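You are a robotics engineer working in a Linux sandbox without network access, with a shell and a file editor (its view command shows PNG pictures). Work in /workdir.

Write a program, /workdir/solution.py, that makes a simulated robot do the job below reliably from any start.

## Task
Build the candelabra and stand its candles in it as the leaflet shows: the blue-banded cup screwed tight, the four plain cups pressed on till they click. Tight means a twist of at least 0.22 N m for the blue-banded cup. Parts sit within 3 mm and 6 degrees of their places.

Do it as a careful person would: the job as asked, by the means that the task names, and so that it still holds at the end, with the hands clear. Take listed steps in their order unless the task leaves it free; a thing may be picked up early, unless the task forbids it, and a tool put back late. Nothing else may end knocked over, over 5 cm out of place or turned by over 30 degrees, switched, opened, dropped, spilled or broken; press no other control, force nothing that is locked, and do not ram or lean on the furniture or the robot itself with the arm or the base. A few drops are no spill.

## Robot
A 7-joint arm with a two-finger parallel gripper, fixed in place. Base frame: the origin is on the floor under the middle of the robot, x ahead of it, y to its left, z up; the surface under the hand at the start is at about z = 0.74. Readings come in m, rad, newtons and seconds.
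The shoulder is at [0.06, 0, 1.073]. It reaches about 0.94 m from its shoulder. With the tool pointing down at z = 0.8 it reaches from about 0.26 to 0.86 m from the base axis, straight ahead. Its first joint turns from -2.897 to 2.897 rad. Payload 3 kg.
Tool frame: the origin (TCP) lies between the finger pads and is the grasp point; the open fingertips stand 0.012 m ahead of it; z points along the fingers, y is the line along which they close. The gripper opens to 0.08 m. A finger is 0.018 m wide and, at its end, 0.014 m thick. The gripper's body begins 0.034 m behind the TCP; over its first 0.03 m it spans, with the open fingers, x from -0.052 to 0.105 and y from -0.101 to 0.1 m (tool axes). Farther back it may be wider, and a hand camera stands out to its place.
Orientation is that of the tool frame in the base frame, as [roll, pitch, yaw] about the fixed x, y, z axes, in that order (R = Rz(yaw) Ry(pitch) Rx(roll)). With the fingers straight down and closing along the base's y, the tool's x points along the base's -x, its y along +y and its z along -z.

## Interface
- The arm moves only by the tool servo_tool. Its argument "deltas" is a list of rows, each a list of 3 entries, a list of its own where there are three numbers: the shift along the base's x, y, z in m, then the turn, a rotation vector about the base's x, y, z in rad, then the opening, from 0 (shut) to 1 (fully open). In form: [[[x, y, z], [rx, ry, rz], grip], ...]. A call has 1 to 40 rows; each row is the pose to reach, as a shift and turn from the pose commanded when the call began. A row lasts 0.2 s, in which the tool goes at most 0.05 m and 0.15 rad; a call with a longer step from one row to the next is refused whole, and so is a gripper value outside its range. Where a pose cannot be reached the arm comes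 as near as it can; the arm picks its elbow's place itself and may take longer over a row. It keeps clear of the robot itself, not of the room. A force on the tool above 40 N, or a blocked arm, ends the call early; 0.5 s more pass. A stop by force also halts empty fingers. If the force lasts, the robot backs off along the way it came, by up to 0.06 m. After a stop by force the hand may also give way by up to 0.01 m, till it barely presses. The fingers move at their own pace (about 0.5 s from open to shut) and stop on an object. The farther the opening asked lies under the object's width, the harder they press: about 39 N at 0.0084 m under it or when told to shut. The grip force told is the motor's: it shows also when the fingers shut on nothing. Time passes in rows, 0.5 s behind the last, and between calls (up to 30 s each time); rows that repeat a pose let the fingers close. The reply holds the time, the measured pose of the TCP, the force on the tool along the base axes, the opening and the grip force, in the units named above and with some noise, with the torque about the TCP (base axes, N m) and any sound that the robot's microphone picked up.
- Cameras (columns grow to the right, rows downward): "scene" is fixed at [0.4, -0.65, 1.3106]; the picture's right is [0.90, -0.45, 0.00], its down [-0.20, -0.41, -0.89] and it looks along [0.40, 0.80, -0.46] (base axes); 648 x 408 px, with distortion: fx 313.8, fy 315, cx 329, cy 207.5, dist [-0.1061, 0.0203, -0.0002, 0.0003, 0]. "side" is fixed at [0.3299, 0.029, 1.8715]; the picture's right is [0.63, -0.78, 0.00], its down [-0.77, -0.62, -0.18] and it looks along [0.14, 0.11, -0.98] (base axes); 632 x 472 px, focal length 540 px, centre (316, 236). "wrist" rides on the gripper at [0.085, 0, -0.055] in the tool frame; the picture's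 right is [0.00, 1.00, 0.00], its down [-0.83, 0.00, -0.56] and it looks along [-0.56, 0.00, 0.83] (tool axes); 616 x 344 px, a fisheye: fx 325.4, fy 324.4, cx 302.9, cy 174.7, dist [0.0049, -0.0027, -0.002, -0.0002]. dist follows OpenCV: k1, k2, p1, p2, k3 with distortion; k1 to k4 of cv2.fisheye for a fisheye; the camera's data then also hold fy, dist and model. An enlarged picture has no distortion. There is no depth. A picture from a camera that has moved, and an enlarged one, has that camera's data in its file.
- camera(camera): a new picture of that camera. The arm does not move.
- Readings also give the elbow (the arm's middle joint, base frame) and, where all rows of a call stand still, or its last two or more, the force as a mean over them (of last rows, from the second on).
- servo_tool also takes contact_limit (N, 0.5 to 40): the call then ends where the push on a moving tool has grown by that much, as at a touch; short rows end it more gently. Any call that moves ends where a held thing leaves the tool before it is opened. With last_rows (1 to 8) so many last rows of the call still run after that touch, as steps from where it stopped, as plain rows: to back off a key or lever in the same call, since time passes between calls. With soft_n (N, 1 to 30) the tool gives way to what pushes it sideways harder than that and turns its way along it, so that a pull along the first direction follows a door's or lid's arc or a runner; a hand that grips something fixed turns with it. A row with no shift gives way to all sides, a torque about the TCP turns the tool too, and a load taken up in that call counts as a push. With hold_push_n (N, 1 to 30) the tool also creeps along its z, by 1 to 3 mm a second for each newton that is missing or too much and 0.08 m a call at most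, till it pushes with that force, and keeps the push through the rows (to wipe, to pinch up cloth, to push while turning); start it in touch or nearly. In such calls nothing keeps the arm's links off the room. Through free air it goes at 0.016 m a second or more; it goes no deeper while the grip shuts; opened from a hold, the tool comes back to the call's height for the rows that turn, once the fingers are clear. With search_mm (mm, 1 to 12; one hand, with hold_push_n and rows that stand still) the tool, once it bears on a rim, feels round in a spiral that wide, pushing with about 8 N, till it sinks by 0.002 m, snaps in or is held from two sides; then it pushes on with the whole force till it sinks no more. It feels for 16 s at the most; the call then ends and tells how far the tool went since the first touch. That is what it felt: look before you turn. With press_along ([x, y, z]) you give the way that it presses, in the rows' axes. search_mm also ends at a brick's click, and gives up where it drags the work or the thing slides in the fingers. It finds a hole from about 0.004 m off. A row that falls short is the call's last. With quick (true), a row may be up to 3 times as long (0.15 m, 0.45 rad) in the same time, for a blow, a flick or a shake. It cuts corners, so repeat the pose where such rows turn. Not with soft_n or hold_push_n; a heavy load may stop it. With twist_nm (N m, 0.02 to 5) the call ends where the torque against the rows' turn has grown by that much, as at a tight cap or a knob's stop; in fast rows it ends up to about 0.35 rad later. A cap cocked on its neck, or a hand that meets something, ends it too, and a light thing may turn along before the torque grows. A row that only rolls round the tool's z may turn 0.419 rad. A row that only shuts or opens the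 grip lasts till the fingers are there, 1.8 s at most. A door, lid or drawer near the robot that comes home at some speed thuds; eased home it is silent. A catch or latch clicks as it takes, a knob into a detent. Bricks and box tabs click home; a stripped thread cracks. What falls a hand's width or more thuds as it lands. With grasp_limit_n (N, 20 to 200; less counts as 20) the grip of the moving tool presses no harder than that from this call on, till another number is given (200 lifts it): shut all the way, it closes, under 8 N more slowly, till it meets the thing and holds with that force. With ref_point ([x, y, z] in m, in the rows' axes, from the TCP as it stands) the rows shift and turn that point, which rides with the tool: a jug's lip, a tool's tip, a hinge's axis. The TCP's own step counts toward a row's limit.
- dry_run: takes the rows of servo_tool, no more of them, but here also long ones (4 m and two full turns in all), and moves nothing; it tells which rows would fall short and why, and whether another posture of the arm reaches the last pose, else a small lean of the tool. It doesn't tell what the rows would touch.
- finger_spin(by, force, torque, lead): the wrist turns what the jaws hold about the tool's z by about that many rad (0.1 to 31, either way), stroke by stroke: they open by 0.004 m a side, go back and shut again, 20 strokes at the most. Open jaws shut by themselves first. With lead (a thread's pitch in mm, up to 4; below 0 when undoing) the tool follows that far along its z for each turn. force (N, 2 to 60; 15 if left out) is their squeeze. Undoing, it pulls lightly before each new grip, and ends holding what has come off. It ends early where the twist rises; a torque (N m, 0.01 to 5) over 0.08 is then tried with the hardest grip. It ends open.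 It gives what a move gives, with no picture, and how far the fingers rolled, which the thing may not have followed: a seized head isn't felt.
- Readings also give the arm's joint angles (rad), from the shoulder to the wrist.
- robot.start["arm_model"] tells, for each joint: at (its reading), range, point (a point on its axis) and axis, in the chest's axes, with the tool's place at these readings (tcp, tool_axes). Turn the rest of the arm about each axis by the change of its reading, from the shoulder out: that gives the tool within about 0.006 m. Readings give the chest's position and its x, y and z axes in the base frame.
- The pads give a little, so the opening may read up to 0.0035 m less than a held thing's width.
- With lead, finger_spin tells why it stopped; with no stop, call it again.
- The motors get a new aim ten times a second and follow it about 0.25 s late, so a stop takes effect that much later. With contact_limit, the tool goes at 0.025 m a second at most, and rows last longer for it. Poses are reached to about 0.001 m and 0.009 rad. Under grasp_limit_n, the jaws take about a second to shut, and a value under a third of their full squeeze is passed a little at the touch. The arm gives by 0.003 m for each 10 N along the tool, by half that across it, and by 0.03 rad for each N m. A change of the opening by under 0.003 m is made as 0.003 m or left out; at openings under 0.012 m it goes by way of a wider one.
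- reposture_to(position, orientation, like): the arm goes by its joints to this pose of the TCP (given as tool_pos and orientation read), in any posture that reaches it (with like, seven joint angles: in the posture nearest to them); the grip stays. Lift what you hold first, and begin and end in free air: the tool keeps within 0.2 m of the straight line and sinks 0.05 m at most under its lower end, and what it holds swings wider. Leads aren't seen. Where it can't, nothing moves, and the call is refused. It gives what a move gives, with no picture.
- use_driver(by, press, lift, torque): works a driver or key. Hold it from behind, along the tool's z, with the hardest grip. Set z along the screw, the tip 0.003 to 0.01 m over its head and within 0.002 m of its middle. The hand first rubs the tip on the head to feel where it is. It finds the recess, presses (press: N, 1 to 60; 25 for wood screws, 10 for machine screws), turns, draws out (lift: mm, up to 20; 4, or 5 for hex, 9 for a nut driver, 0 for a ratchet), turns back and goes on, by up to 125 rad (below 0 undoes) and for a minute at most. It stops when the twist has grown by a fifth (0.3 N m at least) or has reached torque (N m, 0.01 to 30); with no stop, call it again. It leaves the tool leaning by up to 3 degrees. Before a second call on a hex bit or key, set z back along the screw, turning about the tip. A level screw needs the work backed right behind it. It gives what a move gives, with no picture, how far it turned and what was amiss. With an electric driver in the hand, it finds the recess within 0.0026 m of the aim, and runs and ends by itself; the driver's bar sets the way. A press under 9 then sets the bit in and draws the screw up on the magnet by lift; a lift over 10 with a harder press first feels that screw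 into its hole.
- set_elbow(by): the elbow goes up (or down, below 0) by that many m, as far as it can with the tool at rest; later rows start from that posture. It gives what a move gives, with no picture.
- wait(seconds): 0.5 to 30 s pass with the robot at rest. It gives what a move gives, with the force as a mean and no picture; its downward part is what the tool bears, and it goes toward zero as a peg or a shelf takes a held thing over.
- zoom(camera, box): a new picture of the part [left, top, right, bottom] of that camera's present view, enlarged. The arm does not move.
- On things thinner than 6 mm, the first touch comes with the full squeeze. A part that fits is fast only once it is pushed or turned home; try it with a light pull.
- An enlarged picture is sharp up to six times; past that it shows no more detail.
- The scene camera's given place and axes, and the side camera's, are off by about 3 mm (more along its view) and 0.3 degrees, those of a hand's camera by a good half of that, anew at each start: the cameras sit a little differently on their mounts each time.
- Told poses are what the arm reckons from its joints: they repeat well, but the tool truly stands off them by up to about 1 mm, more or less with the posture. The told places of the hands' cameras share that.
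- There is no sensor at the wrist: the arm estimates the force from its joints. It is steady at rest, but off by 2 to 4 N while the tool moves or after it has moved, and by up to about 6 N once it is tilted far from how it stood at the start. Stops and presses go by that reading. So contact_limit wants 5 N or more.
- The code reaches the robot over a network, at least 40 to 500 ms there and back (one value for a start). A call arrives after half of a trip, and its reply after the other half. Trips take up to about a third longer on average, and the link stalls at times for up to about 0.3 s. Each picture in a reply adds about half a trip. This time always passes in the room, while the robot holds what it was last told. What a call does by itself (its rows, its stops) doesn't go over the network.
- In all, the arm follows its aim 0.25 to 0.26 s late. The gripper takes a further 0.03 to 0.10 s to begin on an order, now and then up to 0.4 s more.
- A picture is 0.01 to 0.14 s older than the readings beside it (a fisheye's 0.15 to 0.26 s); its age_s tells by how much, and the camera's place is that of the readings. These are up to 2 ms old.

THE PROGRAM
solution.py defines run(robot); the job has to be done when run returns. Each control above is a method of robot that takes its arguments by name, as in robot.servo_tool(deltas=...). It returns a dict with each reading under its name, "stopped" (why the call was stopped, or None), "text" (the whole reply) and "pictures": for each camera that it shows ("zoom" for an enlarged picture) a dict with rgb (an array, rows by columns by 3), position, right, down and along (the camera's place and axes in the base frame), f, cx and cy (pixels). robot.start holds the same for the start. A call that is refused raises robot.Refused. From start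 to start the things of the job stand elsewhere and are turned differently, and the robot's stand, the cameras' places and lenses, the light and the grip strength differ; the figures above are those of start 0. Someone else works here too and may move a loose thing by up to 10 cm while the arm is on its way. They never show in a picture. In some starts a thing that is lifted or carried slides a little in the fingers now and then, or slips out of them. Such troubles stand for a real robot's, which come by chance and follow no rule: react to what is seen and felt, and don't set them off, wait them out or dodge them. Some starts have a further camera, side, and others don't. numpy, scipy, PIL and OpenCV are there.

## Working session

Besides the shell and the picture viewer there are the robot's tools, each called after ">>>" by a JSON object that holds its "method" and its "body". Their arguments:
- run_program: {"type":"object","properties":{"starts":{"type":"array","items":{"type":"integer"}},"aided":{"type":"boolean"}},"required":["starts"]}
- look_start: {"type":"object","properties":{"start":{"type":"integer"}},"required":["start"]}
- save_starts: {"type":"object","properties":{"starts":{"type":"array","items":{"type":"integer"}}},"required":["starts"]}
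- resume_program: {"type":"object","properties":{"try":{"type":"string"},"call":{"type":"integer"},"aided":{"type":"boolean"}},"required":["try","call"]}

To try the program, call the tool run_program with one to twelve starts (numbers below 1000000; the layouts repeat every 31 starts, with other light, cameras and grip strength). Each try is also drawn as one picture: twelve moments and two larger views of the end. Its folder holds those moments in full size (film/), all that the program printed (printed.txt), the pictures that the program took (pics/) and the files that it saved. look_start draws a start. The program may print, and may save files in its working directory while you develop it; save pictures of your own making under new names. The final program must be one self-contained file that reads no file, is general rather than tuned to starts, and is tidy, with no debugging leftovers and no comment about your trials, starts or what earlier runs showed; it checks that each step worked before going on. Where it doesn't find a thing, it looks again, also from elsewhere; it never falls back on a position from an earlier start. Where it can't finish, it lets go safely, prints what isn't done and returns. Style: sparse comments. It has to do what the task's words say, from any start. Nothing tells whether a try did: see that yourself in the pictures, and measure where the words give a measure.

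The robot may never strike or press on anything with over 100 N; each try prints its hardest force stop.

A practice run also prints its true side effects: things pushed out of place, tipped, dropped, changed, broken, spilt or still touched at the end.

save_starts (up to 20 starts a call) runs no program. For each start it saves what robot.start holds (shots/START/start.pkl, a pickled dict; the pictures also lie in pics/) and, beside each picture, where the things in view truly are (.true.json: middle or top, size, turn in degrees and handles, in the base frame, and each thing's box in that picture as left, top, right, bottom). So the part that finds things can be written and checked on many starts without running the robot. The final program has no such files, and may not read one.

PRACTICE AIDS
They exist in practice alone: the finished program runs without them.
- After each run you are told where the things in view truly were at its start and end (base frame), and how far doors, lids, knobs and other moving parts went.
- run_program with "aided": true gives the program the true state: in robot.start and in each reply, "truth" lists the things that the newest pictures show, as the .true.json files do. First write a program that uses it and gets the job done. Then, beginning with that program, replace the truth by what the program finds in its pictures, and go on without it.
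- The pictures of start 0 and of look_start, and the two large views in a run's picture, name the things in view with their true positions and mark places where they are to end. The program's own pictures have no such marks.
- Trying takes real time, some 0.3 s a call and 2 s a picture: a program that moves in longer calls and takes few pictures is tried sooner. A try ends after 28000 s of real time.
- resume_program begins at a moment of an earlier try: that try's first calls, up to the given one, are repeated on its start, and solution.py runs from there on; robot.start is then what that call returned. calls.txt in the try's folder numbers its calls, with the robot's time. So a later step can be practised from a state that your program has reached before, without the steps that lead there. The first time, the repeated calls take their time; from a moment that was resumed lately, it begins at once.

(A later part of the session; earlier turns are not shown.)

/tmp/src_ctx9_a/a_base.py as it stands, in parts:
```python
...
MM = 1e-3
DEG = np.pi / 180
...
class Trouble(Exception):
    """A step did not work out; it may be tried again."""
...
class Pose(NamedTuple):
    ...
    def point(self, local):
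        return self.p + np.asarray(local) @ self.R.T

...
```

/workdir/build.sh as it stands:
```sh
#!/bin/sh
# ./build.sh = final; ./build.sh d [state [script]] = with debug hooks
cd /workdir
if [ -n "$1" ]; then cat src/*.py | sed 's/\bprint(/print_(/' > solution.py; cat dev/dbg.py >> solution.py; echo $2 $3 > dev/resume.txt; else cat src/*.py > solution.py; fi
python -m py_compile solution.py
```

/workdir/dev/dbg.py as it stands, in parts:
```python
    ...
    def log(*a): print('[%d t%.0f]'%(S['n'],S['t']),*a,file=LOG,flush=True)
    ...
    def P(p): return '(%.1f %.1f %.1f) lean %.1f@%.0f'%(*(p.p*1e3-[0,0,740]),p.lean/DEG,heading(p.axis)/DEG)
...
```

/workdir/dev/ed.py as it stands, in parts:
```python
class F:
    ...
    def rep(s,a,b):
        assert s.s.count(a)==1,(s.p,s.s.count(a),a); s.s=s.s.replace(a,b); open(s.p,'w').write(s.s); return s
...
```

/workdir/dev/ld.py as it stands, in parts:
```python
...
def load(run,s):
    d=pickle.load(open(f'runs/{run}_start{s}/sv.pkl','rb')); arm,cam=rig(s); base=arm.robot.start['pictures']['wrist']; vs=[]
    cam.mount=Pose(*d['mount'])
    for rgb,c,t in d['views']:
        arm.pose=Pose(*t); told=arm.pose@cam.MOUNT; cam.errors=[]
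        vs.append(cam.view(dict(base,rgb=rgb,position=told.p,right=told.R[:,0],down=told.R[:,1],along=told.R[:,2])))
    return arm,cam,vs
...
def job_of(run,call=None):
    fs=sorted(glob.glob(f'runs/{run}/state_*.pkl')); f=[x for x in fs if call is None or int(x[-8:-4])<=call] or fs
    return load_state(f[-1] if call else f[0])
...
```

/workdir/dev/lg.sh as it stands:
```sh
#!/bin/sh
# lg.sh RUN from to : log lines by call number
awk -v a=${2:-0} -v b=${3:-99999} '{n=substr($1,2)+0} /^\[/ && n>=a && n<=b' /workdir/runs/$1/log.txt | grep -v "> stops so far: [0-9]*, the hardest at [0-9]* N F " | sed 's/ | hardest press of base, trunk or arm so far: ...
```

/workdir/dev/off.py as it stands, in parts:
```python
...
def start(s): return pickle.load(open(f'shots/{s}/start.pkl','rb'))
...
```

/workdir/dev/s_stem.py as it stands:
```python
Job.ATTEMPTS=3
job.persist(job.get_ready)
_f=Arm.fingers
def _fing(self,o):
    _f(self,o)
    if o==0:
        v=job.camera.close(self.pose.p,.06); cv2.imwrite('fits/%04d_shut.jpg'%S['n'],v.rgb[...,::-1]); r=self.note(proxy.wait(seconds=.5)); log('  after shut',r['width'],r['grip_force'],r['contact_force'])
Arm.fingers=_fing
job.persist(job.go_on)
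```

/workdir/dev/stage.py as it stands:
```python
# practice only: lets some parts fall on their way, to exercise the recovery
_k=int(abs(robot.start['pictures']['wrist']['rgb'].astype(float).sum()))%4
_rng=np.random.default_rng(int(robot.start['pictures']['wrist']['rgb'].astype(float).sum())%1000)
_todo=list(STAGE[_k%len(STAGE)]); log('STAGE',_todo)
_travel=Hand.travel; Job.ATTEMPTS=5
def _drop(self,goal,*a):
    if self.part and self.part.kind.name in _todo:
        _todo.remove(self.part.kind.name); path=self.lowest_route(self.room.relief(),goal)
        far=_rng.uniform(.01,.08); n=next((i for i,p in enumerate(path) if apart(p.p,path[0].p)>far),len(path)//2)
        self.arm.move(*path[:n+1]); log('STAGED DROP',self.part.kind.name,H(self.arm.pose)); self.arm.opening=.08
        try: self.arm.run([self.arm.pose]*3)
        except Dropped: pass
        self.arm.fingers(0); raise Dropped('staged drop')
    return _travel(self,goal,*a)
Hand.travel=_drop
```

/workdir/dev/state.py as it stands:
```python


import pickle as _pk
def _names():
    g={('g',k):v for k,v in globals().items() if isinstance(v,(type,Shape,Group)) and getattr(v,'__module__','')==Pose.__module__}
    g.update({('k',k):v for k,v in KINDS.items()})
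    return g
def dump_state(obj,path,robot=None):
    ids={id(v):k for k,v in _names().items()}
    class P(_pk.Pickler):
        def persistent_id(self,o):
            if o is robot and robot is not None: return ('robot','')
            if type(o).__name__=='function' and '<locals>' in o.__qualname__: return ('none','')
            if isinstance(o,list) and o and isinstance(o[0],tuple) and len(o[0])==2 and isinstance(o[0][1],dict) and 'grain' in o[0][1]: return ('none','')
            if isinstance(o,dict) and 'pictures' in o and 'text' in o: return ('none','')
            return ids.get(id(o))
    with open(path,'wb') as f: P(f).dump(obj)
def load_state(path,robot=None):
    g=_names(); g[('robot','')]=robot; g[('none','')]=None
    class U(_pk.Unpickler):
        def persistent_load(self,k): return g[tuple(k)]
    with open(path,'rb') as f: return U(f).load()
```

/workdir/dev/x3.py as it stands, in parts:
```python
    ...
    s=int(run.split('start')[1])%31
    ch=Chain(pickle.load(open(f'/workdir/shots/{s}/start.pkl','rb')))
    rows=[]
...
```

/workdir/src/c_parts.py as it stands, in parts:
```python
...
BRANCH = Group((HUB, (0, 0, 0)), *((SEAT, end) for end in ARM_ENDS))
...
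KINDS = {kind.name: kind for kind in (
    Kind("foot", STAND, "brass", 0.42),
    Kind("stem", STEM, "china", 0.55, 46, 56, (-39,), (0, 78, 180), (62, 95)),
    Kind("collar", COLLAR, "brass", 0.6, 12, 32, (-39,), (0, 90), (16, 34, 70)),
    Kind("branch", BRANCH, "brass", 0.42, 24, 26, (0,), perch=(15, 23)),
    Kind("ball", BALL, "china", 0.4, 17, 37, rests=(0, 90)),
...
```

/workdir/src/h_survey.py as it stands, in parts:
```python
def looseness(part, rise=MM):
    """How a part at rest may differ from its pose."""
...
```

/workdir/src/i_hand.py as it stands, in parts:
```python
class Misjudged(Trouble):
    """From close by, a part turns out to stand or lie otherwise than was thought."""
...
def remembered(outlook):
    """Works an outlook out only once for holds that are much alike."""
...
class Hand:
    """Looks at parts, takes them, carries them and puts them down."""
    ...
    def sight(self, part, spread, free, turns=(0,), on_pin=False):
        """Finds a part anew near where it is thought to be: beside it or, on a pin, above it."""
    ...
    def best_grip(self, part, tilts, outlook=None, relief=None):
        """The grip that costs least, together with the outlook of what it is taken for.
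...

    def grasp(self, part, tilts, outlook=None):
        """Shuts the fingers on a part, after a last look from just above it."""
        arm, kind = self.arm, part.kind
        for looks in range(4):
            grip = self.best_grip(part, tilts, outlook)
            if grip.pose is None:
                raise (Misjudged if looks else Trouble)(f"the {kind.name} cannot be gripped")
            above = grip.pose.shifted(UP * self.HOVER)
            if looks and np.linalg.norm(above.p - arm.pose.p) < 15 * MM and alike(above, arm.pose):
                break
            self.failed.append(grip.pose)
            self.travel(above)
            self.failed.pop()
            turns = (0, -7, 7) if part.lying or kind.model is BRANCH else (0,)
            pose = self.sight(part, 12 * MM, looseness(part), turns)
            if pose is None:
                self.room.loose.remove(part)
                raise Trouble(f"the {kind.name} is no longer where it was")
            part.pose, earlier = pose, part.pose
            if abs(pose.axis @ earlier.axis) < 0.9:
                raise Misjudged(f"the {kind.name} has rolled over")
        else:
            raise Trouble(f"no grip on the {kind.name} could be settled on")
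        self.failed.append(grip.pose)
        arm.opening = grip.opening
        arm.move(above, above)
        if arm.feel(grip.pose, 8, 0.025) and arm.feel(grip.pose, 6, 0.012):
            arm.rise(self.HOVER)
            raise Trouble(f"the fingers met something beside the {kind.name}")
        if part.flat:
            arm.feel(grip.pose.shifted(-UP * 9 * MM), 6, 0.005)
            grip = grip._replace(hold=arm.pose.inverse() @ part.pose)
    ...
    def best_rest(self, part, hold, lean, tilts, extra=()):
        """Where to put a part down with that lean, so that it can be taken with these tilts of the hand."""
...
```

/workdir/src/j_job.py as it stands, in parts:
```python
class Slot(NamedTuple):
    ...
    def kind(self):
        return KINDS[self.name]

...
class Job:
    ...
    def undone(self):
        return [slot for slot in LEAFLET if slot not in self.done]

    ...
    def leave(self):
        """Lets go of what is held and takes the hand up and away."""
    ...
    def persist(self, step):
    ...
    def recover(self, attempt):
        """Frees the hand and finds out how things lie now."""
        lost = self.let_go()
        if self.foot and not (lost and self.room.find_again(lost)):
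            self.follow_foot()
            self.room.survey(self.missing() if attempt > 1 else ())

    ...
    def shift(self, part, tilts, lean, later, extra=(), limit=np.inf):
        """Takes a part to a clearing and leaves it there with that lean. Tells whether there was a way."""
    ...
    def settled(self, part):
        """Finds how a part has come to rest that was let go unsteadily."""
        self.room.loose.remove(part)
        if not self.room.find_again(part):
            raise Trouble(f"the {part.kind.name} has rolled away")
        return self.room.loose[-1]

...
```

```bash
cd /workdir && cat src/e_arm.py src/g_relief.py
```

```text
class Chain:
    """The arm's kinematics, for many poses at once.
    BALLS enclose the forearm: their places from the wrist along the sixth and fifth axes, and their radii."""
    BALLS = np.array([(-15, 0, 64), (35, 0, 58), (85, 0, 64), (75, -50, 55), (65, -100, 55), (50, -150, 58),
                      (25, -200, 64), (0, -250, 66), (0, -300, 66), (0, -384, 100)]) * MM

    def __init__(self, start):
        model, chest = start["arm_model"], np.array(start["chest position"])
        self.rest = np.array(model["at"])
        self.axes, self.points = unit(model["axis"]), np.array(model["point"]) + chest
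        self.shoulder = self.points[0]
        self.tool = Pose(np.array(model["tcp"]) + chest, np.array(model["tool_axes"]).T)
        self.low, self.high = np.array(model["range"]).T
        self.low[[0, 3]], self.high[[0, 3]] = (-2.0, 0.56), (2.0, 2.9)  # clear of the stand, the elbow bent

    def forward(self, q):
        """The tool's places and axes, and a point on each joint with its axis."""
        R, shift, points, axes = np.tile(np.eye(3), (len(q), 1, 1)), 0, [], []
        for i, (point, axis) in enumerate(zip(self.points, self.axes)):
            points.append(R @ point + shift)
            axes.append(R @ axis)
            R = R @ turn(np.outer(q[:, i] - self.rest[i], axis))
            shift = points[-1] - R @ point
        return R @ self.tool.p + shift, R @ self.tool.R, np.stack(points, 1), np.stack(axes, 1)

    def solve(self, poses, q=None, steps=45):
        """Joint angles for the poses, and how far they stay from their ends (below 0: out of reach)."""
        p, R = np.array([pose.p for pose in poses]), np.array([pose.R for pose in poses])
        if q is None:
            middle = (self.low[6] + self.high[6]) / 2
            q = np.tile([0, 0.1, 0, 2, 0, 1, 0], (len(p), 1))
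            q[:, 0] = heading((p - self.shoulder).T)
            q[:, 6] = middle + wrap(q[:, 0] - np.arctan2(-R[:, 0, 1], R[:, 1, 1]) - middle)
        q = np.broadcast_to(q, (len(p), 7))
        for step in range(steps):
            now, axes_now, points, axes = self.forward(q)
            miss = np.c_[p - now, 0.25 * Rotation.from_matrix(R @ axes_now.transpose(0, 2, 1)).as_rotvec()]
            J = np.concatenate([np.cross(axes, now[:, None] - points), 0.25 * axes], 2)
            inverse = J @ np.linalg.inv(J.transpose(0, 2, 1) @ J + 1e-4 * np.eye(6))
            wish = 0.5 * (np.maximum(self.low + 0.4 - q, 0) - np.maximum(q - self.high + 0.4, 0))
            wish[:, 0], wish[:, 2] = 0, -0.12 * q[:, 2]
            wish *= step < steps - 7
            change = wish + (inverse @ (miss - (wish[:, None] @ J)[:, 0])[..., None])[..., 0]
            change /= np.maximum(1, np.abs(change).max(1, keepdims=True) / 0.25)
            q = np.clip(q + change, self.low, self.high)
        slack = np.minimum((q - self.low) * [1, 1, 1, 0.6, 1, 1, 1], self.high - q).min(1)
        return q, np.where((np.linalg.norm(miss, axis=1) < MM) & (slack > 0), slack, -1)

    def balls(self, q):
        _, _, points, axes = self.forward(q)
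        return points[:, 5, None] + self.BALLS[:, :2] @ axes[:, [5, 4]]


def hand_blocks(width):
    """The hand as rounded blocks in the tool's frame: middles, half sizes, radii. Fingers come first."""
    w = width / 2 / MM
    blocks = np.array([
        (-9, 9, w, w + 14, -7, 12, 0), (-9, 9, -w - 14, -w, -7, 12, 0),
        (-10, 10, w + 2, w + 20, -20, -7, 0), (-10, 10, -w - 20, -w - 2, -20, -7, 0),
        (-11, 11, w + 2, w + 28, -40, -20, 0), (-11, 11, -w - 28, -w - 2, -40, -20, 0),
        (-14, 14, -98, 94, -50, -40, 6), (-16, 16, -94, 90, -92, -55, 10), (-50, -28, -12, 12, -79, -47, 2),
        (89, 90, -6, 6, -66, -66, 18), (55, 72, -3, 3, -80, -78, 7), (25, 52, -3, 3, -92, -88, 7),
        (0, 0, 0, 0, -225, -140, 47), (-15, 15, -80, -40, -140, -125, 12)]) * MM
    low, high = blocks[:, 0:6:2], blocks[:, 1:6:2]
    return (low + high) / 2, (high - low) / 2, blocks[:, 6]


def tool_axes(facing, tilt=0.0):
    """Axes of a hand whose camera looks toward facing. Tilt swings the fingers that way too."""
    return turn(UP * facing) @ turn([0, -tilt, 0]) @ np.diag([-1.0, 1.0, -1.0])


class Dropped(Trouble):
    """The held part has left the fingers."""


class OutOfReach(Trouble):
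    """The arm fell short of a pose."""


class Arm:
    OPEN = 80 * MM

    def __init__(self, robot):
        self.robot, self.chain = robot, Chain(robot.start)
        self.opening, self.clicks = self.OPEN, 0
        self.note(robot.start)

    def note(self, reply):
        self.width, self.q = reply["width"], np.array(reply["joint angles"])
        self.clicks += any(sound in reply["text"] for sound in ("snap", "click"))
        self.pose = Pose(np.array(reply["tool_pos"]), Rotation.from_euler("xyz", reply["orientation"]).as_matrix())
        return reply

    def run(self, poses, **options):
        """Sends poses as rows. Tells whether a contact cut them short."""
        origin = self.pose
        for first in range(0, len(poses), 40):
            rows = [[(pose.p - origin.p).tolist(), turn_between(origin.R, pose.R).tolist(), self.opening / self.OPEN]
                    for pose in poses[first:first + 40]]
            reply = self.note(self.robot.servo_tool(deltas=rows, **options))
            if "left the tool" in (reply["stopped"] or ""):
                raise Dropped("the part slipped out of the fingers")
            if reply["stopped"]:
                return True
            if "out of reach" in reply["text"] and np.linalg.norm(self.pose.p - poses[:first + 40][-1].p) > 2 * MM:
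                raise OutOfReach("a pose was out of reach")
            origin = poses[first:first + 40][-1]
        return False

    def follow(self, path, speed=0.2, **options):
        """Goes through the poses of path, starting and ending softly."""
        path = [self.pose, *path]
        cost = [max(np.linalg.norm(b.p - a.p) / speed, np.linalg.norm(turn_between(a.R, b.R)) / 0.6, 1e-6)
                for a, b in zip(path, path[1:])]
        times = np.r_[0, np.cumsum(cost)]
        count = int(times[-1] / 0.2) + 3
        pace = np.minimum(np.minimum(np.arange(count) + 1, np.arange(count, 0, -1)), 3)
        at = np.cumsum(pace) / pace.sum() * times[-1]
        places = np.array([np.interp(at, times, column) for column in np.array([pose.p for pose in path]).T]).T
        axes = Slerp(times, Rotation.from_matrix([pose.R for pose in path]))(np.minimum(at, times[-1])).as_matrix()
        return self.run([*map(Pose, places, axes), path[-1]], **options)

    def move(self, *path, speed=0.2):
        """Follows a path. If something is in the way, it goes back."""
        trail = [self.pose, *path]
        if self.follow(path, speed):
            passed = np.argmin([np.linalg.norm(pose.p - self.pose.p) for pose in trail])
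            self.follow(trail[:max(passed, 1)][::-1], 0.08)
            raise Trouble("the arm met something on its way")

    def feel(self, goal, limit=7, speed=0.02):
        """Moves slowly toward goal and tells whether it touched something."""
        return self.follow([goal], speed, contact_limit=limit)

    def rise(self, by, speed=0.1):
        self.move(self.pose.shifted(UP * by), speed=speed)

    def lifted(self, pose, q, z):
        """Two poses with joint angles on the way up to height z: straight up, then in or out to stay in reach."""
        inward = -level(heading(pose.p - self.chain.shoulder))
        heights, offsets = np.linspace(max(z, pose.p[2]), pose.p[2], 8), sorted(np.arange(-4, 9) * 0.03, key=abs)
        way = [(pose, q)]
        for goals in ([Pose(at_height(pose.p, h), pose.R) for h in heights],
                      [Pose(at_height(pose.p + inward * d, heights[0]), pose.R) for d in offsets]):
            angles, slack = self.chain.solve(goals, q, 25)
            best = np.argmax(np.minimum(slack, 0.08))
            way.append((goals[best], angles[best]) if slack[best] > 0 else way[-1])
        return way[1:]

    def rise_to(self, z):
        if self.pose.p[2] < z:
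            self.move(*(pose for pose, _ in self.lifted(self.pose, self.q, z)))

    def route(self, goal, z):
        """The way from above the tool to above goal at about height z, even in the joints: poses and angles."""
        down = self.lifted(goal, self.chain.solve([goal])[0][0], z)
        stations = self.lifted(self.pose, self.q, z) + down[::-1]
        q = [np.linspace(qa, qb, int(max(np.linalg.norm(b.p - a.p) / 0.025, np.abs(qb - qa).max() / 0.08)) + 2)
             for (a, qa), (b, qb) in zip(stations, stations[1:])]
        q = np.vstack(q)
        return list(map(Pose, *self.chain.forward(q)[:2])), q

    def fingers(self, opening):
        self.opening = float(np.clip(opening, 0, self.OPEN))
        self.run([self.pose] * 3)

    def reposture(self, pose, q):
        angles = Rotation.from_matrix(pose.R).as_euler("xyz")
        try:
            self.robot.reposture_to(position=pose.p.tolist(), orientation=angles.tolist(), like=q.tolist())
        except self.robot.Refused:
            return False
        self.note(self.robot.wait(seconds=0.5))
        return True


class Pads:
    """The edges of the open fingers' pads that face the camera, in the tool's frame."""
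    height = 0.0
    LINES = np.array([[(8.8, 49.1, -5), (8.8, 49.1, 8)], [(8.8, 41, 9.3), (8.8, 48, 9.3)],
                      [(8.8, 41, -5.8), (8.8, 48, -5.8)], [(-8, 48.15, -5.8), (8, 48.15, -5.8)],
                      [(-8.4, 41, -5.8), (-8.4, 47.5, -5.8)]]) * MM

    def edges(self, eye, step):
        lines = np.vstack([self.LINES, self.LINES * [1, -1, 1]])
        return (np.linspace(lines[:, 0], lines[:, 1], 10, axis=1).reshape(-1, 3),
                np.repeat(unit(lines[:, 1] - lines[:, 0]), 10, axis=0))


class Camera:
    """The wrist camera, brought into line with the arm's readings and with the fingers."""
    MOUNT = Pose(np.array([0.085, 0, -0.055]), np.array([[0, 1, 0], unit([-125, 0, -85]), unit([-85, 0, 125])]).T)

    def __init__(self, arm):
        self.arm, self.mount, self.errors = arm, self.MOUNT, []
        self.last = self.view(arm.robot.start["pictures"]["wrist"])

    def view(self, picture):
        told = Pose(np.array(picture["position"]), np.array([picture[k] for k in ("right", "down", "along")]).T)
        expected = self.arm.pose @ self.MOUNT
        self.errors.append(np.r_[expected.p - told.p, turn_between(told.R, expected.R)])
        error = np.median(self.errors, axis=0)
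        tool = self.arm.pose = Pose(told.p + error[:3], turn(error[3:]) @ told.R) @ self.MOUNT.inverse()
        middle, half, _ = (part[:6] for part in hand_blocks(self.arm.width))

        def hidden(points):
            start = self.mount.p - middle
            way = (tool.local(points) - self.mount.p)[..., None, :] + 1e-9
            a, b = (-half - 1.5 * MM - start) / way, (half + 1.5 * MM - start) / way
            return (np.minimum(a, b).max(-1) < np.minimum(np.maximum(a, b).min(-1), 1)).any(-1)

        return View(picture, tool @ self.mount, hidden)

    def wide(self):
        self.last = self.view(self.arm.robot.camera(camera="wrist")["pictures"]["wrist"])
        return self.last

    def close(self, point, radius):
        """An enlarged picture of what lies within radius of point."""
        camera = self.arm.pose @ self.mount
        u, v = self.last.project(self.last.camera.point(camera.local(point)))
        half = max(25, self.last.f * radius / np.linalg.norm(point - camera.p))
        if not self.last.inside(u, v):
            raise Trouble("the place is out of the camera's sight")
        rows, cols = self.last.rgb.shape[:2]
        box = np.clip([u - half, v - half, u + half, v + half], 0, [cols, rows] * 2).astype(int).tolist()
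        return self.view(self.arm.robot.zoom(camera="wrist", box=box)["pictures"]["zoom"])

    def calibrate(self):
        """Finds the camera's true place on the hand from the open fingers. Tells whether they showed well."""
        views = [self.close(self.arm.pose.point([0, y, 0]), 22 * MM) for y in (-46 * MM, 46 * MM)]
        tool, (right, down, along) = self.arm.pose, views[0].camera.R.T
        for view in views:
            view.hidden = None
        free = freedom([2 * MM * right, 2 * MM * down, 4 * MM * along])
        starts = [tool.shifted((along * a + down * d) * MM) for a in (-6, -2, 2, 6) for d in (-1.5, 1.5)]
        best = max((refine(views, Pads(), start, free) for start in starts), key=lambda m: m.score)
        if best.score > 0.7:
            self.mount = self.mount.shifted(-tool.local(best.pose.p))
        return best.score > 0.7

    def aimed(self, point, distance, facing, slant=0.0):
        """The tool's pose from which the camera looks at point, slant off the vertical."""
        R = tool_axes(facing, slant - np.arccos(self.mount.R[2, 2]))
        return Pose(point - R @ (self.mount.p + self.mount.axis * distance), R)


@cache
def hand_points(opening_mm):
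    """Points on the hand's faces, in the tool's frame."""
    points = []
    for index, (middle, half, radius) in enumerate(zip(*hand_blocks(opening_mm * MM))):
        pitch = (4 if index < 6 else 6 if radius < 30 * MM else 9) * MM
        ticks = [np.linspace(-size, size, int(2 * size / pitch) + 2) for size in half + radius]
        grid = np.stack(np.meshgrid(*ticks), -1).reshape(-1, 3)
        grid = grid[(np.abs(grid) > half + radius - 1e-6).any(1)]
        core = np.clip(grid, -half, half)
        points.append(middle + core + unit(grid - core) * radius)
    return np.vstack(points)


UNDERSIDE = on_sphere(360)[:200]
WRIST_SWEEP = np.array([level(a) * r + UP * z for r, z in [(r, -0.155) for r in np.arange(0.06, 0.2, 0.016)]
                        + [(0.19, z) for z in np.arange(-0.265, -0.16, 0.018)]
                        for a in np.arange(0, 2 * np.pi, 0.016 / r)])


class Relief:
    """The height of everything in the way, and how near the arm comes to it."""
    CELL = Plan.CELL / 2
    MARGINS = np.array([0, 3, 7, 14, 30]) * MM
    BLOCKED = 50

    def __init__(self, room, surfaces):
        self.corner, self.table, self.chain = room.plan.corner, room.table, room.arm.chain
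        top = np.kron(room.fixed, np.ones((2, 2), np.float32))
        for points in surfaces:
            np.maximum.at(top, self.cells(points), (points[:, 2] - self.table).astype(np.float32))
        self.top = top = np.where(top > 0, top, np.float32(-1))
        self.maps = [cv2.dilate(top, disc(m / self.CELL)) + self.table + MM + m / 4 for m in self.MARGINS]

    def cells(self, points):
        index = np.clip(((points[..., :2] - self.corner) / self.CELL + 1).astype(int), 0, 2 * Plan.CELLS - 1)
        return index[..., 1], index[..., 0]

    def within(self, points):
        """For each margin, how many of the points come that near to something."""
        cells = self.cells(points)
        return np.array([(points[..., 2] < top[cells]).sum(-1) for top in self.maps])

    def arm_within(self, q):
        """The same for the forearm in each posture, the table included."""
        points = self.chain.balls(q)[:, :, None] + Chain.BALLS[:, 2, None, None] * UNDERSIDE
        points = points.reshape(len(q), -1, 3)
        return self.within(points) + (points[..., 2] < self.table + self.MARGINS[:, None, None]).sum(-1)

    def risks(self, poses, opening, rise=0.06):
        """A cost for each pose of the hand. It is BLOCKED or more if the fingertips may graze something or the
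        forearm comes very near, and far more if anything else touches or if there is no reach to rise from it."""
        opening = np.broadcast_to(opening, len(poses))
        q, slack = self.chain.solve(poses)
        slack = np.minimum(slack, self.chain.solve([pose.shifted(UP * rise) for pose in poses], q, 16)[1])
        risk = np.where(slack < 0.03, 10 * self.BLOCKED, 40 * np.maximum(0.3 - slack, 0))
        for i, near_arm in zip(np.nonzero(slack >= 0.03)[0], self.arm_within(q).T[slack >= 0.03]):
            points = hand_points(round(opening[i] / MM))
            hand = poses[i].point(points)
            near_hand = self.within(hand)
            nearness = np.sqrt(near_hand) @ [4, 1.5, 0.5, 0.15, 0.03] + np.sqrt(near_arm) @ [6, 0, 0, 2, 0.7]
            struck = near_arm[0] or near_hand[0] and self.within(hand + UP * 12 * MM * (points[:, 2:] >= -7 * MM))[0]
            risk[i] += self.BLOCKED + nearness if near_hand[0] or near_arm[2] else 30 * np.tanh(nearness / 30)
            risk[i] += 4 * self.BLOCKED * bool(struck or hand[:, 2].min() < self.table + 1.8 * MM)
        return risk

    def passable(self, path, q, points):
        """Whether the arm, and points that ride with the tool, touch nothing once the path has left its start."""
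        away = np.array([apart(pose.p, path[0].p) > 5 * MM for pose in path])
        swept = np.array([pose.point(points) for pose in path])
        return not (self.within(swept)[0] + self.arm_within(q)[0])[away].any()

    def crowding(self, path, q, points):
        """How much of the arm, and of points that ride with the tool, comes near to something along a path."""
        swept = np.vstack([pose.point(points) for pose in path]) - UP * 10 * MM
        near_hand, near_arm = self.within(swept), self.arm_within(q).sum(1)
        return near_hand @ [100, 0, 30, 5, 1] + near_arm @ [300, 0, 0, 30, 0] + 100 * (swept[:, 2] < self.table).sum()
```

```bash
cd /workdir && ./build.sh d && echo "script /workdir/dev/s_stem.py" > dev/resume.txt
awk 'length>120{print FILENAME": "FNR}' src/*.py; python -m pyflakes solution.py 2>/dev/null | head
```

```text
(no output)
```

>>> {"method": "run_program", "body": {"starts": [42,73,104,135], "aided": true}}

```text
start 42: the program ran to its end; ended at 483 s after 246 calls; force stops 0; side effects: none; picture: runs/040_start42/film.png
truly, at the start (base frame, m): candelabra foot middle [0.528, 0.374, 0.834], turned 61.0 degrees; china stem middle [0.915, 0.266, 0.775], turned -99.0 degrees; brass collar middle [0.334, 0.234, 0.747], turned 180.0 degrees; four-armed branch middle [0.605, 0.077, 0.765], turned 104.0 degrees; china ball middle [0.443, 0.239, 0.756], turned -165.0 degrees; drip pan middle [0.127, 0.528, 0.765], turned -46.0 degrees; blue taper candle middle [0.773, 0.183, 0.796], turned -43.0 degrees; drip pan middle [0.188, 0.466, 0.765], turned -46.0 degrees; blue taper candle middle [0.812, 0.146, 0.796], turned -43.0 degrees; drip pan middle [0.249, 0.404, 0.765], turned -46.0 degrees; blue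 taper candle middle [0.85, 0.11, 0.796], turned -43.0 degrees; drip pan middle [0.213, 0.552, 0.765], turned -46.0 degrees; blue taper candle middle [0.696, 0.256, 0.796], turned -43.0 degrees; drip pan middle [0.275, 0.489, 0.765], turned -46.0 degrees; cream taper candle middle [0.735, 0.219, 0.796], turned -43.0 degrees; plain brass cup middle [0.201, 0.351, 0.754], turned 177.0 degrees
truly, at the end (base frame, m): candelabra foot middle [0.528, 0.374, 0.834], turned 61.0 degrees; china stem middle [0.528, 0.374, 0.803], turned -99.0 degrees; brass collar middle [0.334, 0.234, 0.747], turned 180.0 degrees; four-armed branch middle [0.605, 0.077, 0.765], turned 104.0 degrees; china ball middle [0.443, 0.239, 0.756], turned -165.0 degrees; drip pan middle [0.127, 0.528, 0.765], turned -46.0 degrees; blue taper candle middle [0.773, 0.183, 0.796], turned -43.0 degrees; drip pan middle [0.188, 0.466, 0.765], turned -46.0 degrees; blue taper candle middle [0.812, 0.146, 0.796], turned -43.0 degrees; drip pan middle [0.249, 0.404, 0.765], turned -46.0 degrees; blue taper candle middle [0.85, 0.11, 0.796], turned -43.0 degrees; drip pan middle [0.213, 0.552, 0.765], turned -46.0 degrees; blue taper candle middle [0.696, 0.256, 0.796], turned -43.0 degrees; drip pan middle [0.275, 0.489, 0.765], turned -46.0 degrees; cream taper candle middle [0.735, 0.219, 0.796], turned -43.0 degrees; plain brass cup middle [0.201, 0.351, 0.754], turned 177.0 degrees

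start 73: the program ran to its end; ended at 475 s after 231 calls; force stops 0; side effects: none; picture: runs/040_start73/film.png
truly, at the start (base frame, m): candelabra foot middle [0.528, 0.374, 0.834], turned 61.0 degrees; china stem middle [0.915, 0.266, 0.775], turned -99.0 degrees; brass collar middle [0.334, 0.234, 0.747], turned 180.0 degrees; four-armed branch middle [0.605, 0.077, 0.765], turned 104.0 degrees; china ball middle [0.443, 0.239, 0.756], turned -165.0 degrees; drip pan middle [0.127, 0.528, 0.765], turned -46.0 degrees; blue taper candle middle [0.773, 0.183, 0.796], turned -43.0 degrees; drip pan middle [0.188, 0.466, 0.765], turned -46.0 degrees; blue taper candle middle [0.812, 0.146, 0.796], turned -43.0 degrees; drip pan middle [0.249, 0.404, 0.765], turned -46.0 degrees; blue taper candle middle [0.85, 0.11, 0.796], turned -43.0 degrees; drip pan middle [0.213, 0.552, 0.765], turned -46.0 degrees; blue taper candle middle [0.696, 0.256, 0.796], turned -43.0 degrees; drip pan middle [0.275, 0.489, 0.765], turned -46.0 degrees; cream taper candle middle [0.735, 0.219, 0.796], turned -43.0 degrees; plain brass cup middle [0.201, 0.351, 0.754], turned 177.0 degrees
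truly, at the end (base frame, m): candelabra foot middle [0.528, 0.374, 0.834], turned 61.0 degrees; china stem middle [0.528, 0.374, 0.803], turned -99.0 degrees; brass collar middle [0.334, 0.234, 0.747], turned 180.0 degrees; four-armed branch middle [0.605, 0.077, 0.765], turned 104.0 degrees; china ball middle [0.443, 0.239, 0.756], turned -165.0 degrees; drip pan middle [0.127, 0.528, 0.765], turned -46.0 degrees; blue taper candle middle [0.773, 0.183, 0.796], turned -43.0 degrees; drip pan middle [0.188, 0.466, 0.765], turned -46.0 degrees; blue taper candle middle [0.812, 0.146, 0.796], turned -43.0 degrees; drip pan middle [0.249, 0.404, 0.765], turned -46.0 degrees; blue taper candle middle [0.85, 0.11, 0.796], turned -43.0 degrees; drip pan middle [0.213, 0.552, 0.765], turned -46.0 degrees; blue taper candle middle [0.696, 0.256, 0.796], turned -43.0 degrees; drip pan middle [0.275, 0.489, 0.765], turned -46.0 degrees; cream taper candle middle [0.735, 0.219, 0.796], turned -43.0 degrees; plain brass cup middle [0.201, 0.351, 0.754], turned 177.0 degrees

start 104: the program ran to its end; ended at 755 s after 363 calls; force stops 0; side effects: none; picture: runs/040_start104/film.png
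truly, at the start (base frame, m): candelabra foot middle [0.528, 0.374, 0.834], turned 61.0 degrees; china stem middle [0.915, 0.266, 0.775], turned -99.0 degrees; brass collar middle [0.334, 0.234, 0.747], turned 180.0 degrees; four-armed branch middle [0.605, 0.077, 0.765], turned 104.0 degrees; china ball middle [0.443, 0.239, 0.756], turned -165.0 degrees; drip pan middle [0.127, 0.528, 0.765], turned -46.0 degrees; blue taper candle middle [0.773, 0.183, 0.796], turned -43.0 degrees; drip pan middle [0.188, 0.466, 0.765], turned -46.0 degrees; blue taper candle middle [0.812, 0.146, 0.796], turned -43.0 degrees; drip pan middle [0.249, 0.404, 0.765], turned -46.0 degrees; blue taper candle middle [0.85, 0.11, 0.796], turned -43.0 degrees; drip pan middle [0.213, 0.552, 0.765], turned -46.0 degrees; blue taper candle middle [0.696, 0.256, 0.796], turned -43.0 degrees; drip pan middle [0.275, 0.489, 0.765], turned -46.0 degrees; cream taper candle middle [0.735, 0.219, 0.796], turned -43.0 degrees; plain brass cup middle [0.201, 0.351, 0.754], turned 177.0 degrees
truly, at the end (base frame, m): candelabra foot middle [0.528, 0.374, 0.834], turned 61.0 degrees; china stem middle [0.527, 0.374, 0.803], turned -100.0 degrees; brass collar middle [0.334, 0.234, 0.747], turned 180.0 degrees; four-armed branch middle [0.605, 0.077, 0.765], turned 104.0 degrees; china ball middle [0.443, 0.239, 0.756], turned -165.0 degrees; drip pan middle [0.127, 0.528, 0.765], turned -46.0 degrees; blue taper candle middle [0.773, 0.183, 0.796], turned -43.0 degrees; drip pan middle [0.188, 0.466, 0.765], turned -46.0 degrees; blue taper candle middle [0.812, 0.146, 0.796], turned -43.0 degrees; drip pan middle [0.249, 0.404, 0.765], turned -46.0 degrees; blue taper candle middle [0.85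, 0.11, 0.796], turned -43.0 degrees; drip pan middle [0.213, 0.552, 0.765], turned -46.0 degrees; blue taper candle middle [0.696, 0.256, 0.796], turned -43.0 degrees; drip pan middle [0.275, 0.489, 0.765], turned -46.0 degrees; cream taper candle middle [0.735, 0.219, 0.796], turned -43.0 degrees; plain brass cup middle [0.201, 0.351, 0.754], turned 177.0 degrees
[212] Trouble: no grip on the stem could be settled on

start 135: the program ran to its end; ended at 441 s after 234 calls; force stops 0; side effects: none; picture: runs/040_start135/film.png
truly, at the start (base frame, m): candelabra foot middle [0.528, 0.374, 0.834], turned 61.0 degrees; china stem middle [0.915, 0.266, 0.775], turned -99.0 degrees; brass collar middle [0.334, 0.234, 0.747], turned 180.0 degrees; four-armed branch middle [0.605, 0.077, 0.765], turned 104.0 degrees; china ball middle [0.443, 0.239, 0.756], turned -165.0 degrees; drip pan middle [0.127, 0.528, 0.765], turned -46.0 degrees; blue taper candle middle [0.773, 0.183, 0.796], turned -43.0 degrees; drip pan middle [0.188, 0.466, 0.765], turned -46.0 degrees; blue taper candle middle [0.812, 0.146, 0.796], turned -43.0 degrees; drip pan middle [0.249, 0.404, 0.765], turned -46.0 degrees; blue taper candle middle [0.85, 0.11, 0.796], turned -43.0 degrees; drip pan middle [0.213, 0.552, 0.765], turned -46.0 degrees; blue taper candle middle [0.696, 0.256, 0.796], turned -43.0 degrees; drip pan middle [0.275, 0.489, 0.765], turned -46.0 degrees; cream taper candle middle [0.735, 0.219, 0.796], turned -43.0 degrees; plain brass cup middle [0.201, 0.351, 0.754], turned 177.0 degrees
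truly, at the end (base frame, m): candelabra foot middle [0.528, 0.374, 0.834], turned 61.0 degrees; china stem middle [0.528, 0.374, 0.803], turned -101.0 degrees; brass collar middle [0.334, 0.234, 0.747], turned 180.0 degrees; four-armed branch middle [0.605, 0.077, 0.765], turned 104.0 degrees; china ball middle [0.443, 0.239, 0.756], turned -165.0 degrees; drip pan middle [0.127, 0.528, 0.765], turned -46.0 degrees; blue taper candle middle [0.773, 0.183, 0.796], turned -43.0 degrees; drip pan middle [0.188, 0.466, 0.765], turned -46.0 degrees; blue taper candle middle [0.812, 0.146, 0.796], turned -43.0 degrees; drip pan middle [0.249, 0.404, 0.765], turned -46.0 degrees; blue taper candle middle [0.85, 0.11, 0.796], turned -43.0 degrees; drip pan middle [0.213, 0.552, 0.765], turned -46.0 degrees; blue taper candle middle [0.696, 0.256, 0.796], turned -43.0 degrees; drip pan middle [0.275, 0.489, 0.765], turned -46.0 degrees; cream taper candle middle [0.735, 0.219, 0.796], turned -43.0 degrees; plain brass cup middle [0.201, 0.351, 0.754], turned 177.0 degrees
```

```bash
cd /workdir && for s in 42 73 135; do echo "== $s"; W=170 dev/lg.sh 040_start$s 150 | grep -E "SET_ASIDE|PINCH|GRASP|RELEASE|sight|PRINT|find_again|after shut|<" | head -16; done; echo == 104; W=190 dev/lg.sh 040_start104 150 | grep -vE "^\[[0-9]+ t[0-9]+\] shut" | head -50
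```

```text
== 42
[197 t351] SET_ASIDE stem (915.3 268.4 0.3) lean 0.7@-133
[197 t351] PINCH
[200 t370] sight stem 0.85 (915.0 266.5 0.3) lean 0.2@-82 [-0.3 -1.8  0. ]
[206 t392] sight stem 0.76 (916.5 266.7 0.3) lean 0.4@-169 [1.5 0.2 0. ]
[211 t405]   after shut 0.0526 25.2 [0.4, -0.2, -1.2]
[211 t405] GRASP stem (911.2 262.6 55.5) f-3 t33 w52.6 25N q [ 0.3  1.5  0.1  0.6  0.3  0.4 -0. ]
[216 t421] RELEASE (424.1 647.8 55.7) f3 t32 part (427.9 652.3 -0.1) lean 0.2@-35 w52.6 q [ 1.4  0.9 -0.4  1.7 -0.5 -0.1  1.6]
[225 t437] find_again True (427.3 653.8 0.9) lean 1.1@-151
[228 t445] sight stem 0.88 (427.1 653.6 0.9) lean 0.1@-110 [-0.2 -0.2  0.1]
[233 t453]   after shut 0.0503 25.4 [0.2, -0.5, -1.8]
[233 t453] GRASP stem (425.5 654.0 48.8) f150 t-39 w50.3 25N q [ 1.2  1.1  0.   1.1 -0.8  1.2 -1. ]
[241 t474] RELEASE (525.4 375.5 101.2) f143 t-39 part (527.2 374.6 52.3) lean 0.8@-170 w50.3 q [ 0.9  0.5 -0.1  2.  -1.   0.8 -0.9]
[246 t483] sight stem 0.70 (526.6 375.3 28.2) lean 0.6@-32 [-0.8  0.7  0.1]
== 73
[182 t340] SET_ASIDE stem (916.6 268.8 -0.2) lean 0.6@-129
[182 t340] PINCH
[188 t366] sight stem 0.75 (916.0 267.8 0.8) lean 0.4@-115 [-0.7 -1.   0.9]
[191 t379] sight stem 0.80 (916.5 266.7 0.5) lean 0.4@-170 [ 0.6 -1.1 -0.3]
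[196 t393]   after shut 0.0521 43.2 [2.2, 1.0, 2.5]
[196 t393] GRASP stem (911.5 262.7 56.5) f-3 t32 w52.1 43N q [ 0.3  1.5 -0.   0.6  0.5  0.5 -0.1]
[201 t410] RELEASE (424.3 647.4 56.8) f4 t32 part (428.3 651.6 1.0) lean 0.2@88 w52.1 q [ 1.4  0.9 -0.4  1.8 -0.2 -0.1  1.3]
[210 t427] find_again True (428.3 653.3 -0.2) lean 1.3@-151
[213 t435] sight stem 0.87 (427.6 652.1 0.1) lean 0.1@-128 [-0.8 -1.2  0.3]
[218 t443]   after shut 0.0502 42.8 [0.2, -1.5, 2.8]
[218 t443] GRASP stem (425.7 652.7 48.5) f150 t-39 w50.2 43N q [ 1.2  1.1  0.1  1.1 -0.8  1.2 -1. ]
[226 t466] RELEASE (526.2 375.2 100.8) f144 t-39 part (527.9 374.1 52.3) lean 0.4@134 w50.2 q [ 0.9  0.5 -0.1  2.  -1.   0.8 -0.9]
[231 t474] sight stem 0.71 (527.1 374.3 28.4) lean 0.5@-26 [-0.8 -0.1  0.7]
== 135
[188 t320] SET_ASIDE stem (916.8 271.0 0.7) lean 0.6@-134
[188 t320] PINCH
[194 t345] sight stem 0.88 (914.9 267.3 0.8) lean 0.3@-58 [-1.9 -3.6  0.1]
[199 t359]   after shut 0.0541 39.4 [-1.1, 0.0, 2.2]
[199 t359] GRASP stem (910.0 263.1 55.8) f167 t-28 w54.1 39N q [ 0.2  1.4  0.3  0.7 -0.   0.4 -2.9]
[204 t375] RELEASE (424.0 647.5 56.2) f174 t-28 part (428.2 652.3 0.7) lean 0.2@152 w53.4 q [ 1.3  0.9 -0.4  1.7 -0.9 -0.  -1.1]
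[213 t393] find_again True (430.2 654.9 -0.2) lean 1.7@-142
[216 t402] sight stem 0.87 (429.3 652.4 0.6) lean 0.2@-84 [-0.8 -2.5  0.8]
[221 t410]   after shut 0.0522 39.9 [-0.5, -0.9, 2.0]
[221 t410] GRASP stem (427.8 653.1 49.1) f165 t-39 w52.2 40N q [ 1.1  1.   0.   1.3 -0.9  1.  -1.1]
[229 t432] RELEASE (526.4 375.8 101.7) f159 t-39 part (527.8 375.3 53.1) lean 0.2@-14 w52.2 q [ 0.9  0.5 -0.2  2.1 -1.2  0.6 -1. ]
[234 t441] sight stem 0.74 (527.3 375.8 28.6) lean 0.5@-26 [-0.1  0.5  0.1]
== 104
[192 t371] SURVEY table 0.7419 {'foot': 1, 'pan': 5, 'stem': 1, 'branch': 1, 'blue-banded cup': 1, 'plain cup': 4, 'ball': 1, 'collar': 1, 'blue candle': 4, 'cream candle': 1} cpu 136
[197 t382] == done get_ready table 740.3 real 332 cpu 137
[197 t382] SET_ASIDE stem (914.0 268.9 0.5) lean 0.7@-128
[197 t382] PINCH
[198 t400] TWISTED False [ 0.3  0.9 -0.1  0.9  0.4  0.7  0.2] [ 0.3  1.5 -0.   0.6  0.5  0.5  0.1] [0.2 1.5 0.1 0.6 0.2 0.4 0.2] 0.03 [ 0  0  1  4 21] [ 0  0  0  5 22]
[203 t407] sight stem 0.75 (916.6 267.1 0.4) lean 0.6@-162 [ 2.6 -1.8 -0.1]
[206 t420] sight stem 0.70 (915.3 267.8 0.4) lean 0.6@-100 [-1.3  0.6 -0. ]
[209 t434] sight stem 0.76 (916.7 267.0 0.5) lean 0.6@-157 [ 1.3 -0.7  0.1]
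[212 t447] sight stem 0.70 (915.4 267.8 0.2) lean 0.6@-104 [-1.2  0.8 -0.3]
[212 t447] PRINT Trouble: no grip on the stem could be settled on
[212 t447] RECOVER (1,) w79.9 (909.9 264.1 111.1) f80 t28
[217 t455] follow_foot 0.8518519 [0. 0. 0.]
[314 t610] SURVEY table 0.7403 {'pan': 5, 'stem': 1, 'branch': 1, 'blue-banded cup': 1, 'plain cup': 4, 'ball': 1, 'collar': 1, 'blue candle': 4, 'cream candle': 1} cpu 205
[314 t610] SET_ASIDE stem (915.4 267.8 0.2) lean 0.6@-104
[314 t610] PINCH
[317 t636] sight stem 0.88 (914.2 266.8 0.5) lean 0.4@-26 [-1.3 -1.   0.3]
[318 t649] TWISTED False [ 0.5  1.  -0.4  0.9  0.8  0.7  0. ] [ 0.4  1.5 -0.3  0.6  0.8  0.5  0. ] [0.2 1.5 0.1 0.6 0.2 0.4 0.2] -1.00 [ 0  1  2  6 22] [ 0  0  0  4 23]
[323 t657] sight stem 0.77 (916.6 266.8 0.0) lean 0.5@-164 [ 2.5 -0.  -0.5]
[328 t671]   after shut 0.0544 39.7 [-0.6, 0.2, -0.3]
[328 t671] GRASP stem (911.8 262.6 56.1) f-13 t28 w54.4 40N q [0.3 1.5 0.1 0.6 0.3 0.4 0.1]
[333 t688] RELEASE (419.3 648.0 56.1) f-7 t28 part (423.3 652.7 0.5) lean 0.2@57 w54.4 q [ 1.4  0.9 -0.4  1.7 -0.4 -0.1  1.7]
[342 t705] find_again True (420.1 654.5 1.4) lean 0.9@-111
[345 t714] sight stem 0.88 (420.9 653.0 0.7) lean 0.3@-30 [ 0.7 -1.5 -0.7]
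[350 t722]   after shut 0.0503 39.6 [0.8, -1.1, 1.0]
[350 t722] GRASP stem (419.4 654.1 48.8) f150 t-39 w50.3 40N q [ 1.2  1.1  0.   1.1 -0.8  1.2 -1. ]
[353 t729] review 0.94 d [0.4 0.2 0.7] turn [-0.4  0.4 -0.3] w50.3
[354 t729] seat 1.00 (527.0 374.2 28.3) lean 0.0@0 [-0.2 -1.8  0. ]
[355 t733] lower from (527.3 374.8 195.8) lean 0.0@173
[358 t745] lowered True 24.4 (527.0 374.5 52.7) lean 0.0@173 F [ 0.4 -1.7 -0.8]
[358 t745] RELEASE (524.9 375.7 101.3) f144 t-39 part (527.0 374.5 52.7) lean 0.0@173 w50.3 q [ 0.9  0.5 -0.1  2.  -1.   0.8 -0.9]
[363 t754] sight stem 0.70 (526.0 374.9 28.5) lean 0.8@-23 [-0.9  0.8  0.3]
[363 t754] == done go_on stem in the middle real 531 cpu 239
```

```bash
cd /workdir && cat > /tmp/e1.py <<'E'
exec(open('dev/ed.py').read())
f=F('src/i_hand.py')
f.rep('''    def grasp(self, part, tilts, outlook=None):
        """Shuts''','''    def look_again(self, part):
        turns = (0, -7, 7) if part.lying or part.kind.model is BRANCH else (0,)
        pose = self.sight(part, 12 * MM, looseness(part), turns)
        if pose is None:
            self.room.loose.remove(part)
            raise Trouble(f"the {part.kind.name} is no longer where it was")
        part.pose, earlier = pose, part.pose
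        if abs(pose.axis @ earlier.axis) < 0.9:
            raise Misjudged(f"the {part.kind.name} has rolled over")

    def grasp(self, part, tilts, outlook=None):
        """Shuts''')
f.rep('''            turns = (0, -7, 7) if part.lying or kind.model is BRANCH else (0,)
            pose = self.sight(part, 12 * MM, looseness(part), turns)
            if pose is None:
                self.room.loose.remove(part)
                raise Trouble(f"the {kind.name} is no longer where it was")
            part.pose, earlier = pose, part.pose
            if abs(pose.axis @ earlier.axis) < 0.9:
                raise Misjudged(f"the {kind.name} has rolled over")
        else:
            raise Trouble(f"no grip on the {kind.name} could be settled on")
''','''            if looks < 3:
                self.look_again(part)
''')
E
python /tmp/e1.py; cat dev/ed.py; grep -n "look_again" src/i_hand.py
cat > dev/t4.py <<'E'
exec(open('dev/ld.py').read())
for run in sys.argv[1:]:
    job=job_of(run); hand=job.hand; print(run)
    for p in job.room.loose: p.kind=KINDS[p.kind.name]
    for name,lean in (('stem',78),('collar',90),('ball',90),('pan',104),('pan',96),('blue candle',90),('blue-banded cup',90)):
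        part=next(p for p in job.room.loose if p.kind.name==name)
        for tilts in ((-39,),(-30,),(30,),(39,)):
            t0=time.time(); res={}
            def out(hold): res['r']=hand.best_rest(part,hold,lean,Hand.TURNING); return res['r'][0]
            g=hand.best_grip(part,tilts,remembered(out))
            r=res.get('r',(0,None,None))
            print('  ',name,lean,tilts,'%.0f'%g.cost, r[1] and 't%.0f low %.0f'%(np.arccos(-r[1].R[2,2])/DEG,(r[2].point(part.kind.model.surface)[:,2].min()-job.room.table)*1e3))
E
timeout 550 python dev/t4.py 038_start17
```

```text
class F:
    def __init__(s,p): s.p='/workdir/'+p; s.s=open(s.p).read()
    def rep(s,a,b):
        assert s.s.count(a)==1,(s.p,s.s.count(a),a); s.s=s.s.replace(a,b); open(s.p,'w').write(s.s); return s
    def cut(s,a,b,new):
        i=s.s.index(a); j=s.s.index(b,i); s.s=s.s[:i]+new+s.s[j:]; open(s.p,'w').write(s.s); return s
215:    def look_again(self, part):
239:                self.look_again(part)
038_start17
   stem 78 (-39,) 1 t40 low 0
   stem 78 (-30,) 43 t49 low 21
   stem 78 (30,) 2 t49 low 0
   stem 78 (39,) 2 t40 low 0
   collar 90 (-39,) inf None
   collar 90 (-30,) inf None
   collar 90 (30,) 20 t60 low 6
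   collar 90 (39,) inf None
   ball 90 (-39,) inf None
   ball 90 (-30,) inf None
   ball 90 (30,) 13 t60 low 6
   ball 90 (39,) 10 t51 low 0
   pan 104 (-39,) inf None
   pan 104 (-30,) inf None
   pan 104 (30,) 30 t74 low 12
   pan 104 (39,) 18 t65 low 3
   pan 96 (-39,) inf None
   pan 96 (-30,) inf None
   pan 96 (30,) 13 t66 low 3
   pan 96 (39,) 8 t57 low 0
   blue candle 90 (-39,) inf None
   blue candle 90 (-30,) inf None
   blue candle 90 (30,) inf None
   blue candle 90 (39,) inf None
   blue-banded cup 90 (-39,) inf None
   blue-banded cup 90 (-30,) inf None
   blue-banded cup 90 (30,) 24 t60 low 6
   blue-banded cup 90 (39,) 18 t51 low 0
```

```bash
cd /workdir && ls shots | tr '\n' ' ' && python - <<'E'
import pickle
for s in (1,4,8,13): print(s,pickle.load(open(f'shots/{s}/start.pkl','rb'))['tool_pos'])
E
cat > dev/s_lay.py <<'E'
# practice only: lays parts on their sides, then does the job
import pickle
SETS={1:[('stem',78,(-39,)),('blue candle',30,(0,))],4:[('collar',90,(30,)),('pan',104,(39,))],
      8:[('ball',90,(39,)),('cream candle',30,(0,))],13:[('blue-banded cup',90,(39,)),('pan',104,(39,)),('blue candle',30,(0,))]}
me=min(SETS,key=lambda s:np.linalg.norm(np.array(pickle.load(open(f'/workdir/shots/{s}/start.pkl','rb'))['tool_pos'])-proxy.start['tool_pos']))
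Job.ATTEMPTS=5
job.persist(job.get_ready)
for name,lean,tilts in SETS[me]:
    try:
        part=min((p for p in job.room.loose if p.kind.name==name and p.upright),key=lambda p:job.hand.best_grip(p,tilts).cost)
        log('LAY',name,lean)
        if job.shift(part,tilts,lean,Hand.TURNING): p=job.settled(part); log('LAID',name,P(p.pose))
        else: log('NO WAY')
    except Exception as e:
        log('LAY FAILED',repr(e)); job.recover(1)
job.persist(job.make_room)
while job.undone(): job.persist(job.go_on)
job.persist(job.look_over); job.leave()
E
./build.sh d && echo "script /workdir/dev/s_lay.py" > dev/resume.txt
```

```text
0 1 10 11 12 13 14 15 2 3 4 5 6 7 8 9 1 [0.4553, 0.3038, 1.0371]
4 [0.3507, 0.4362, 1.068]
8 [0.3672, 0.3146, 1.0398]
13 [0.4553, -0.0826, 1.0695]
```

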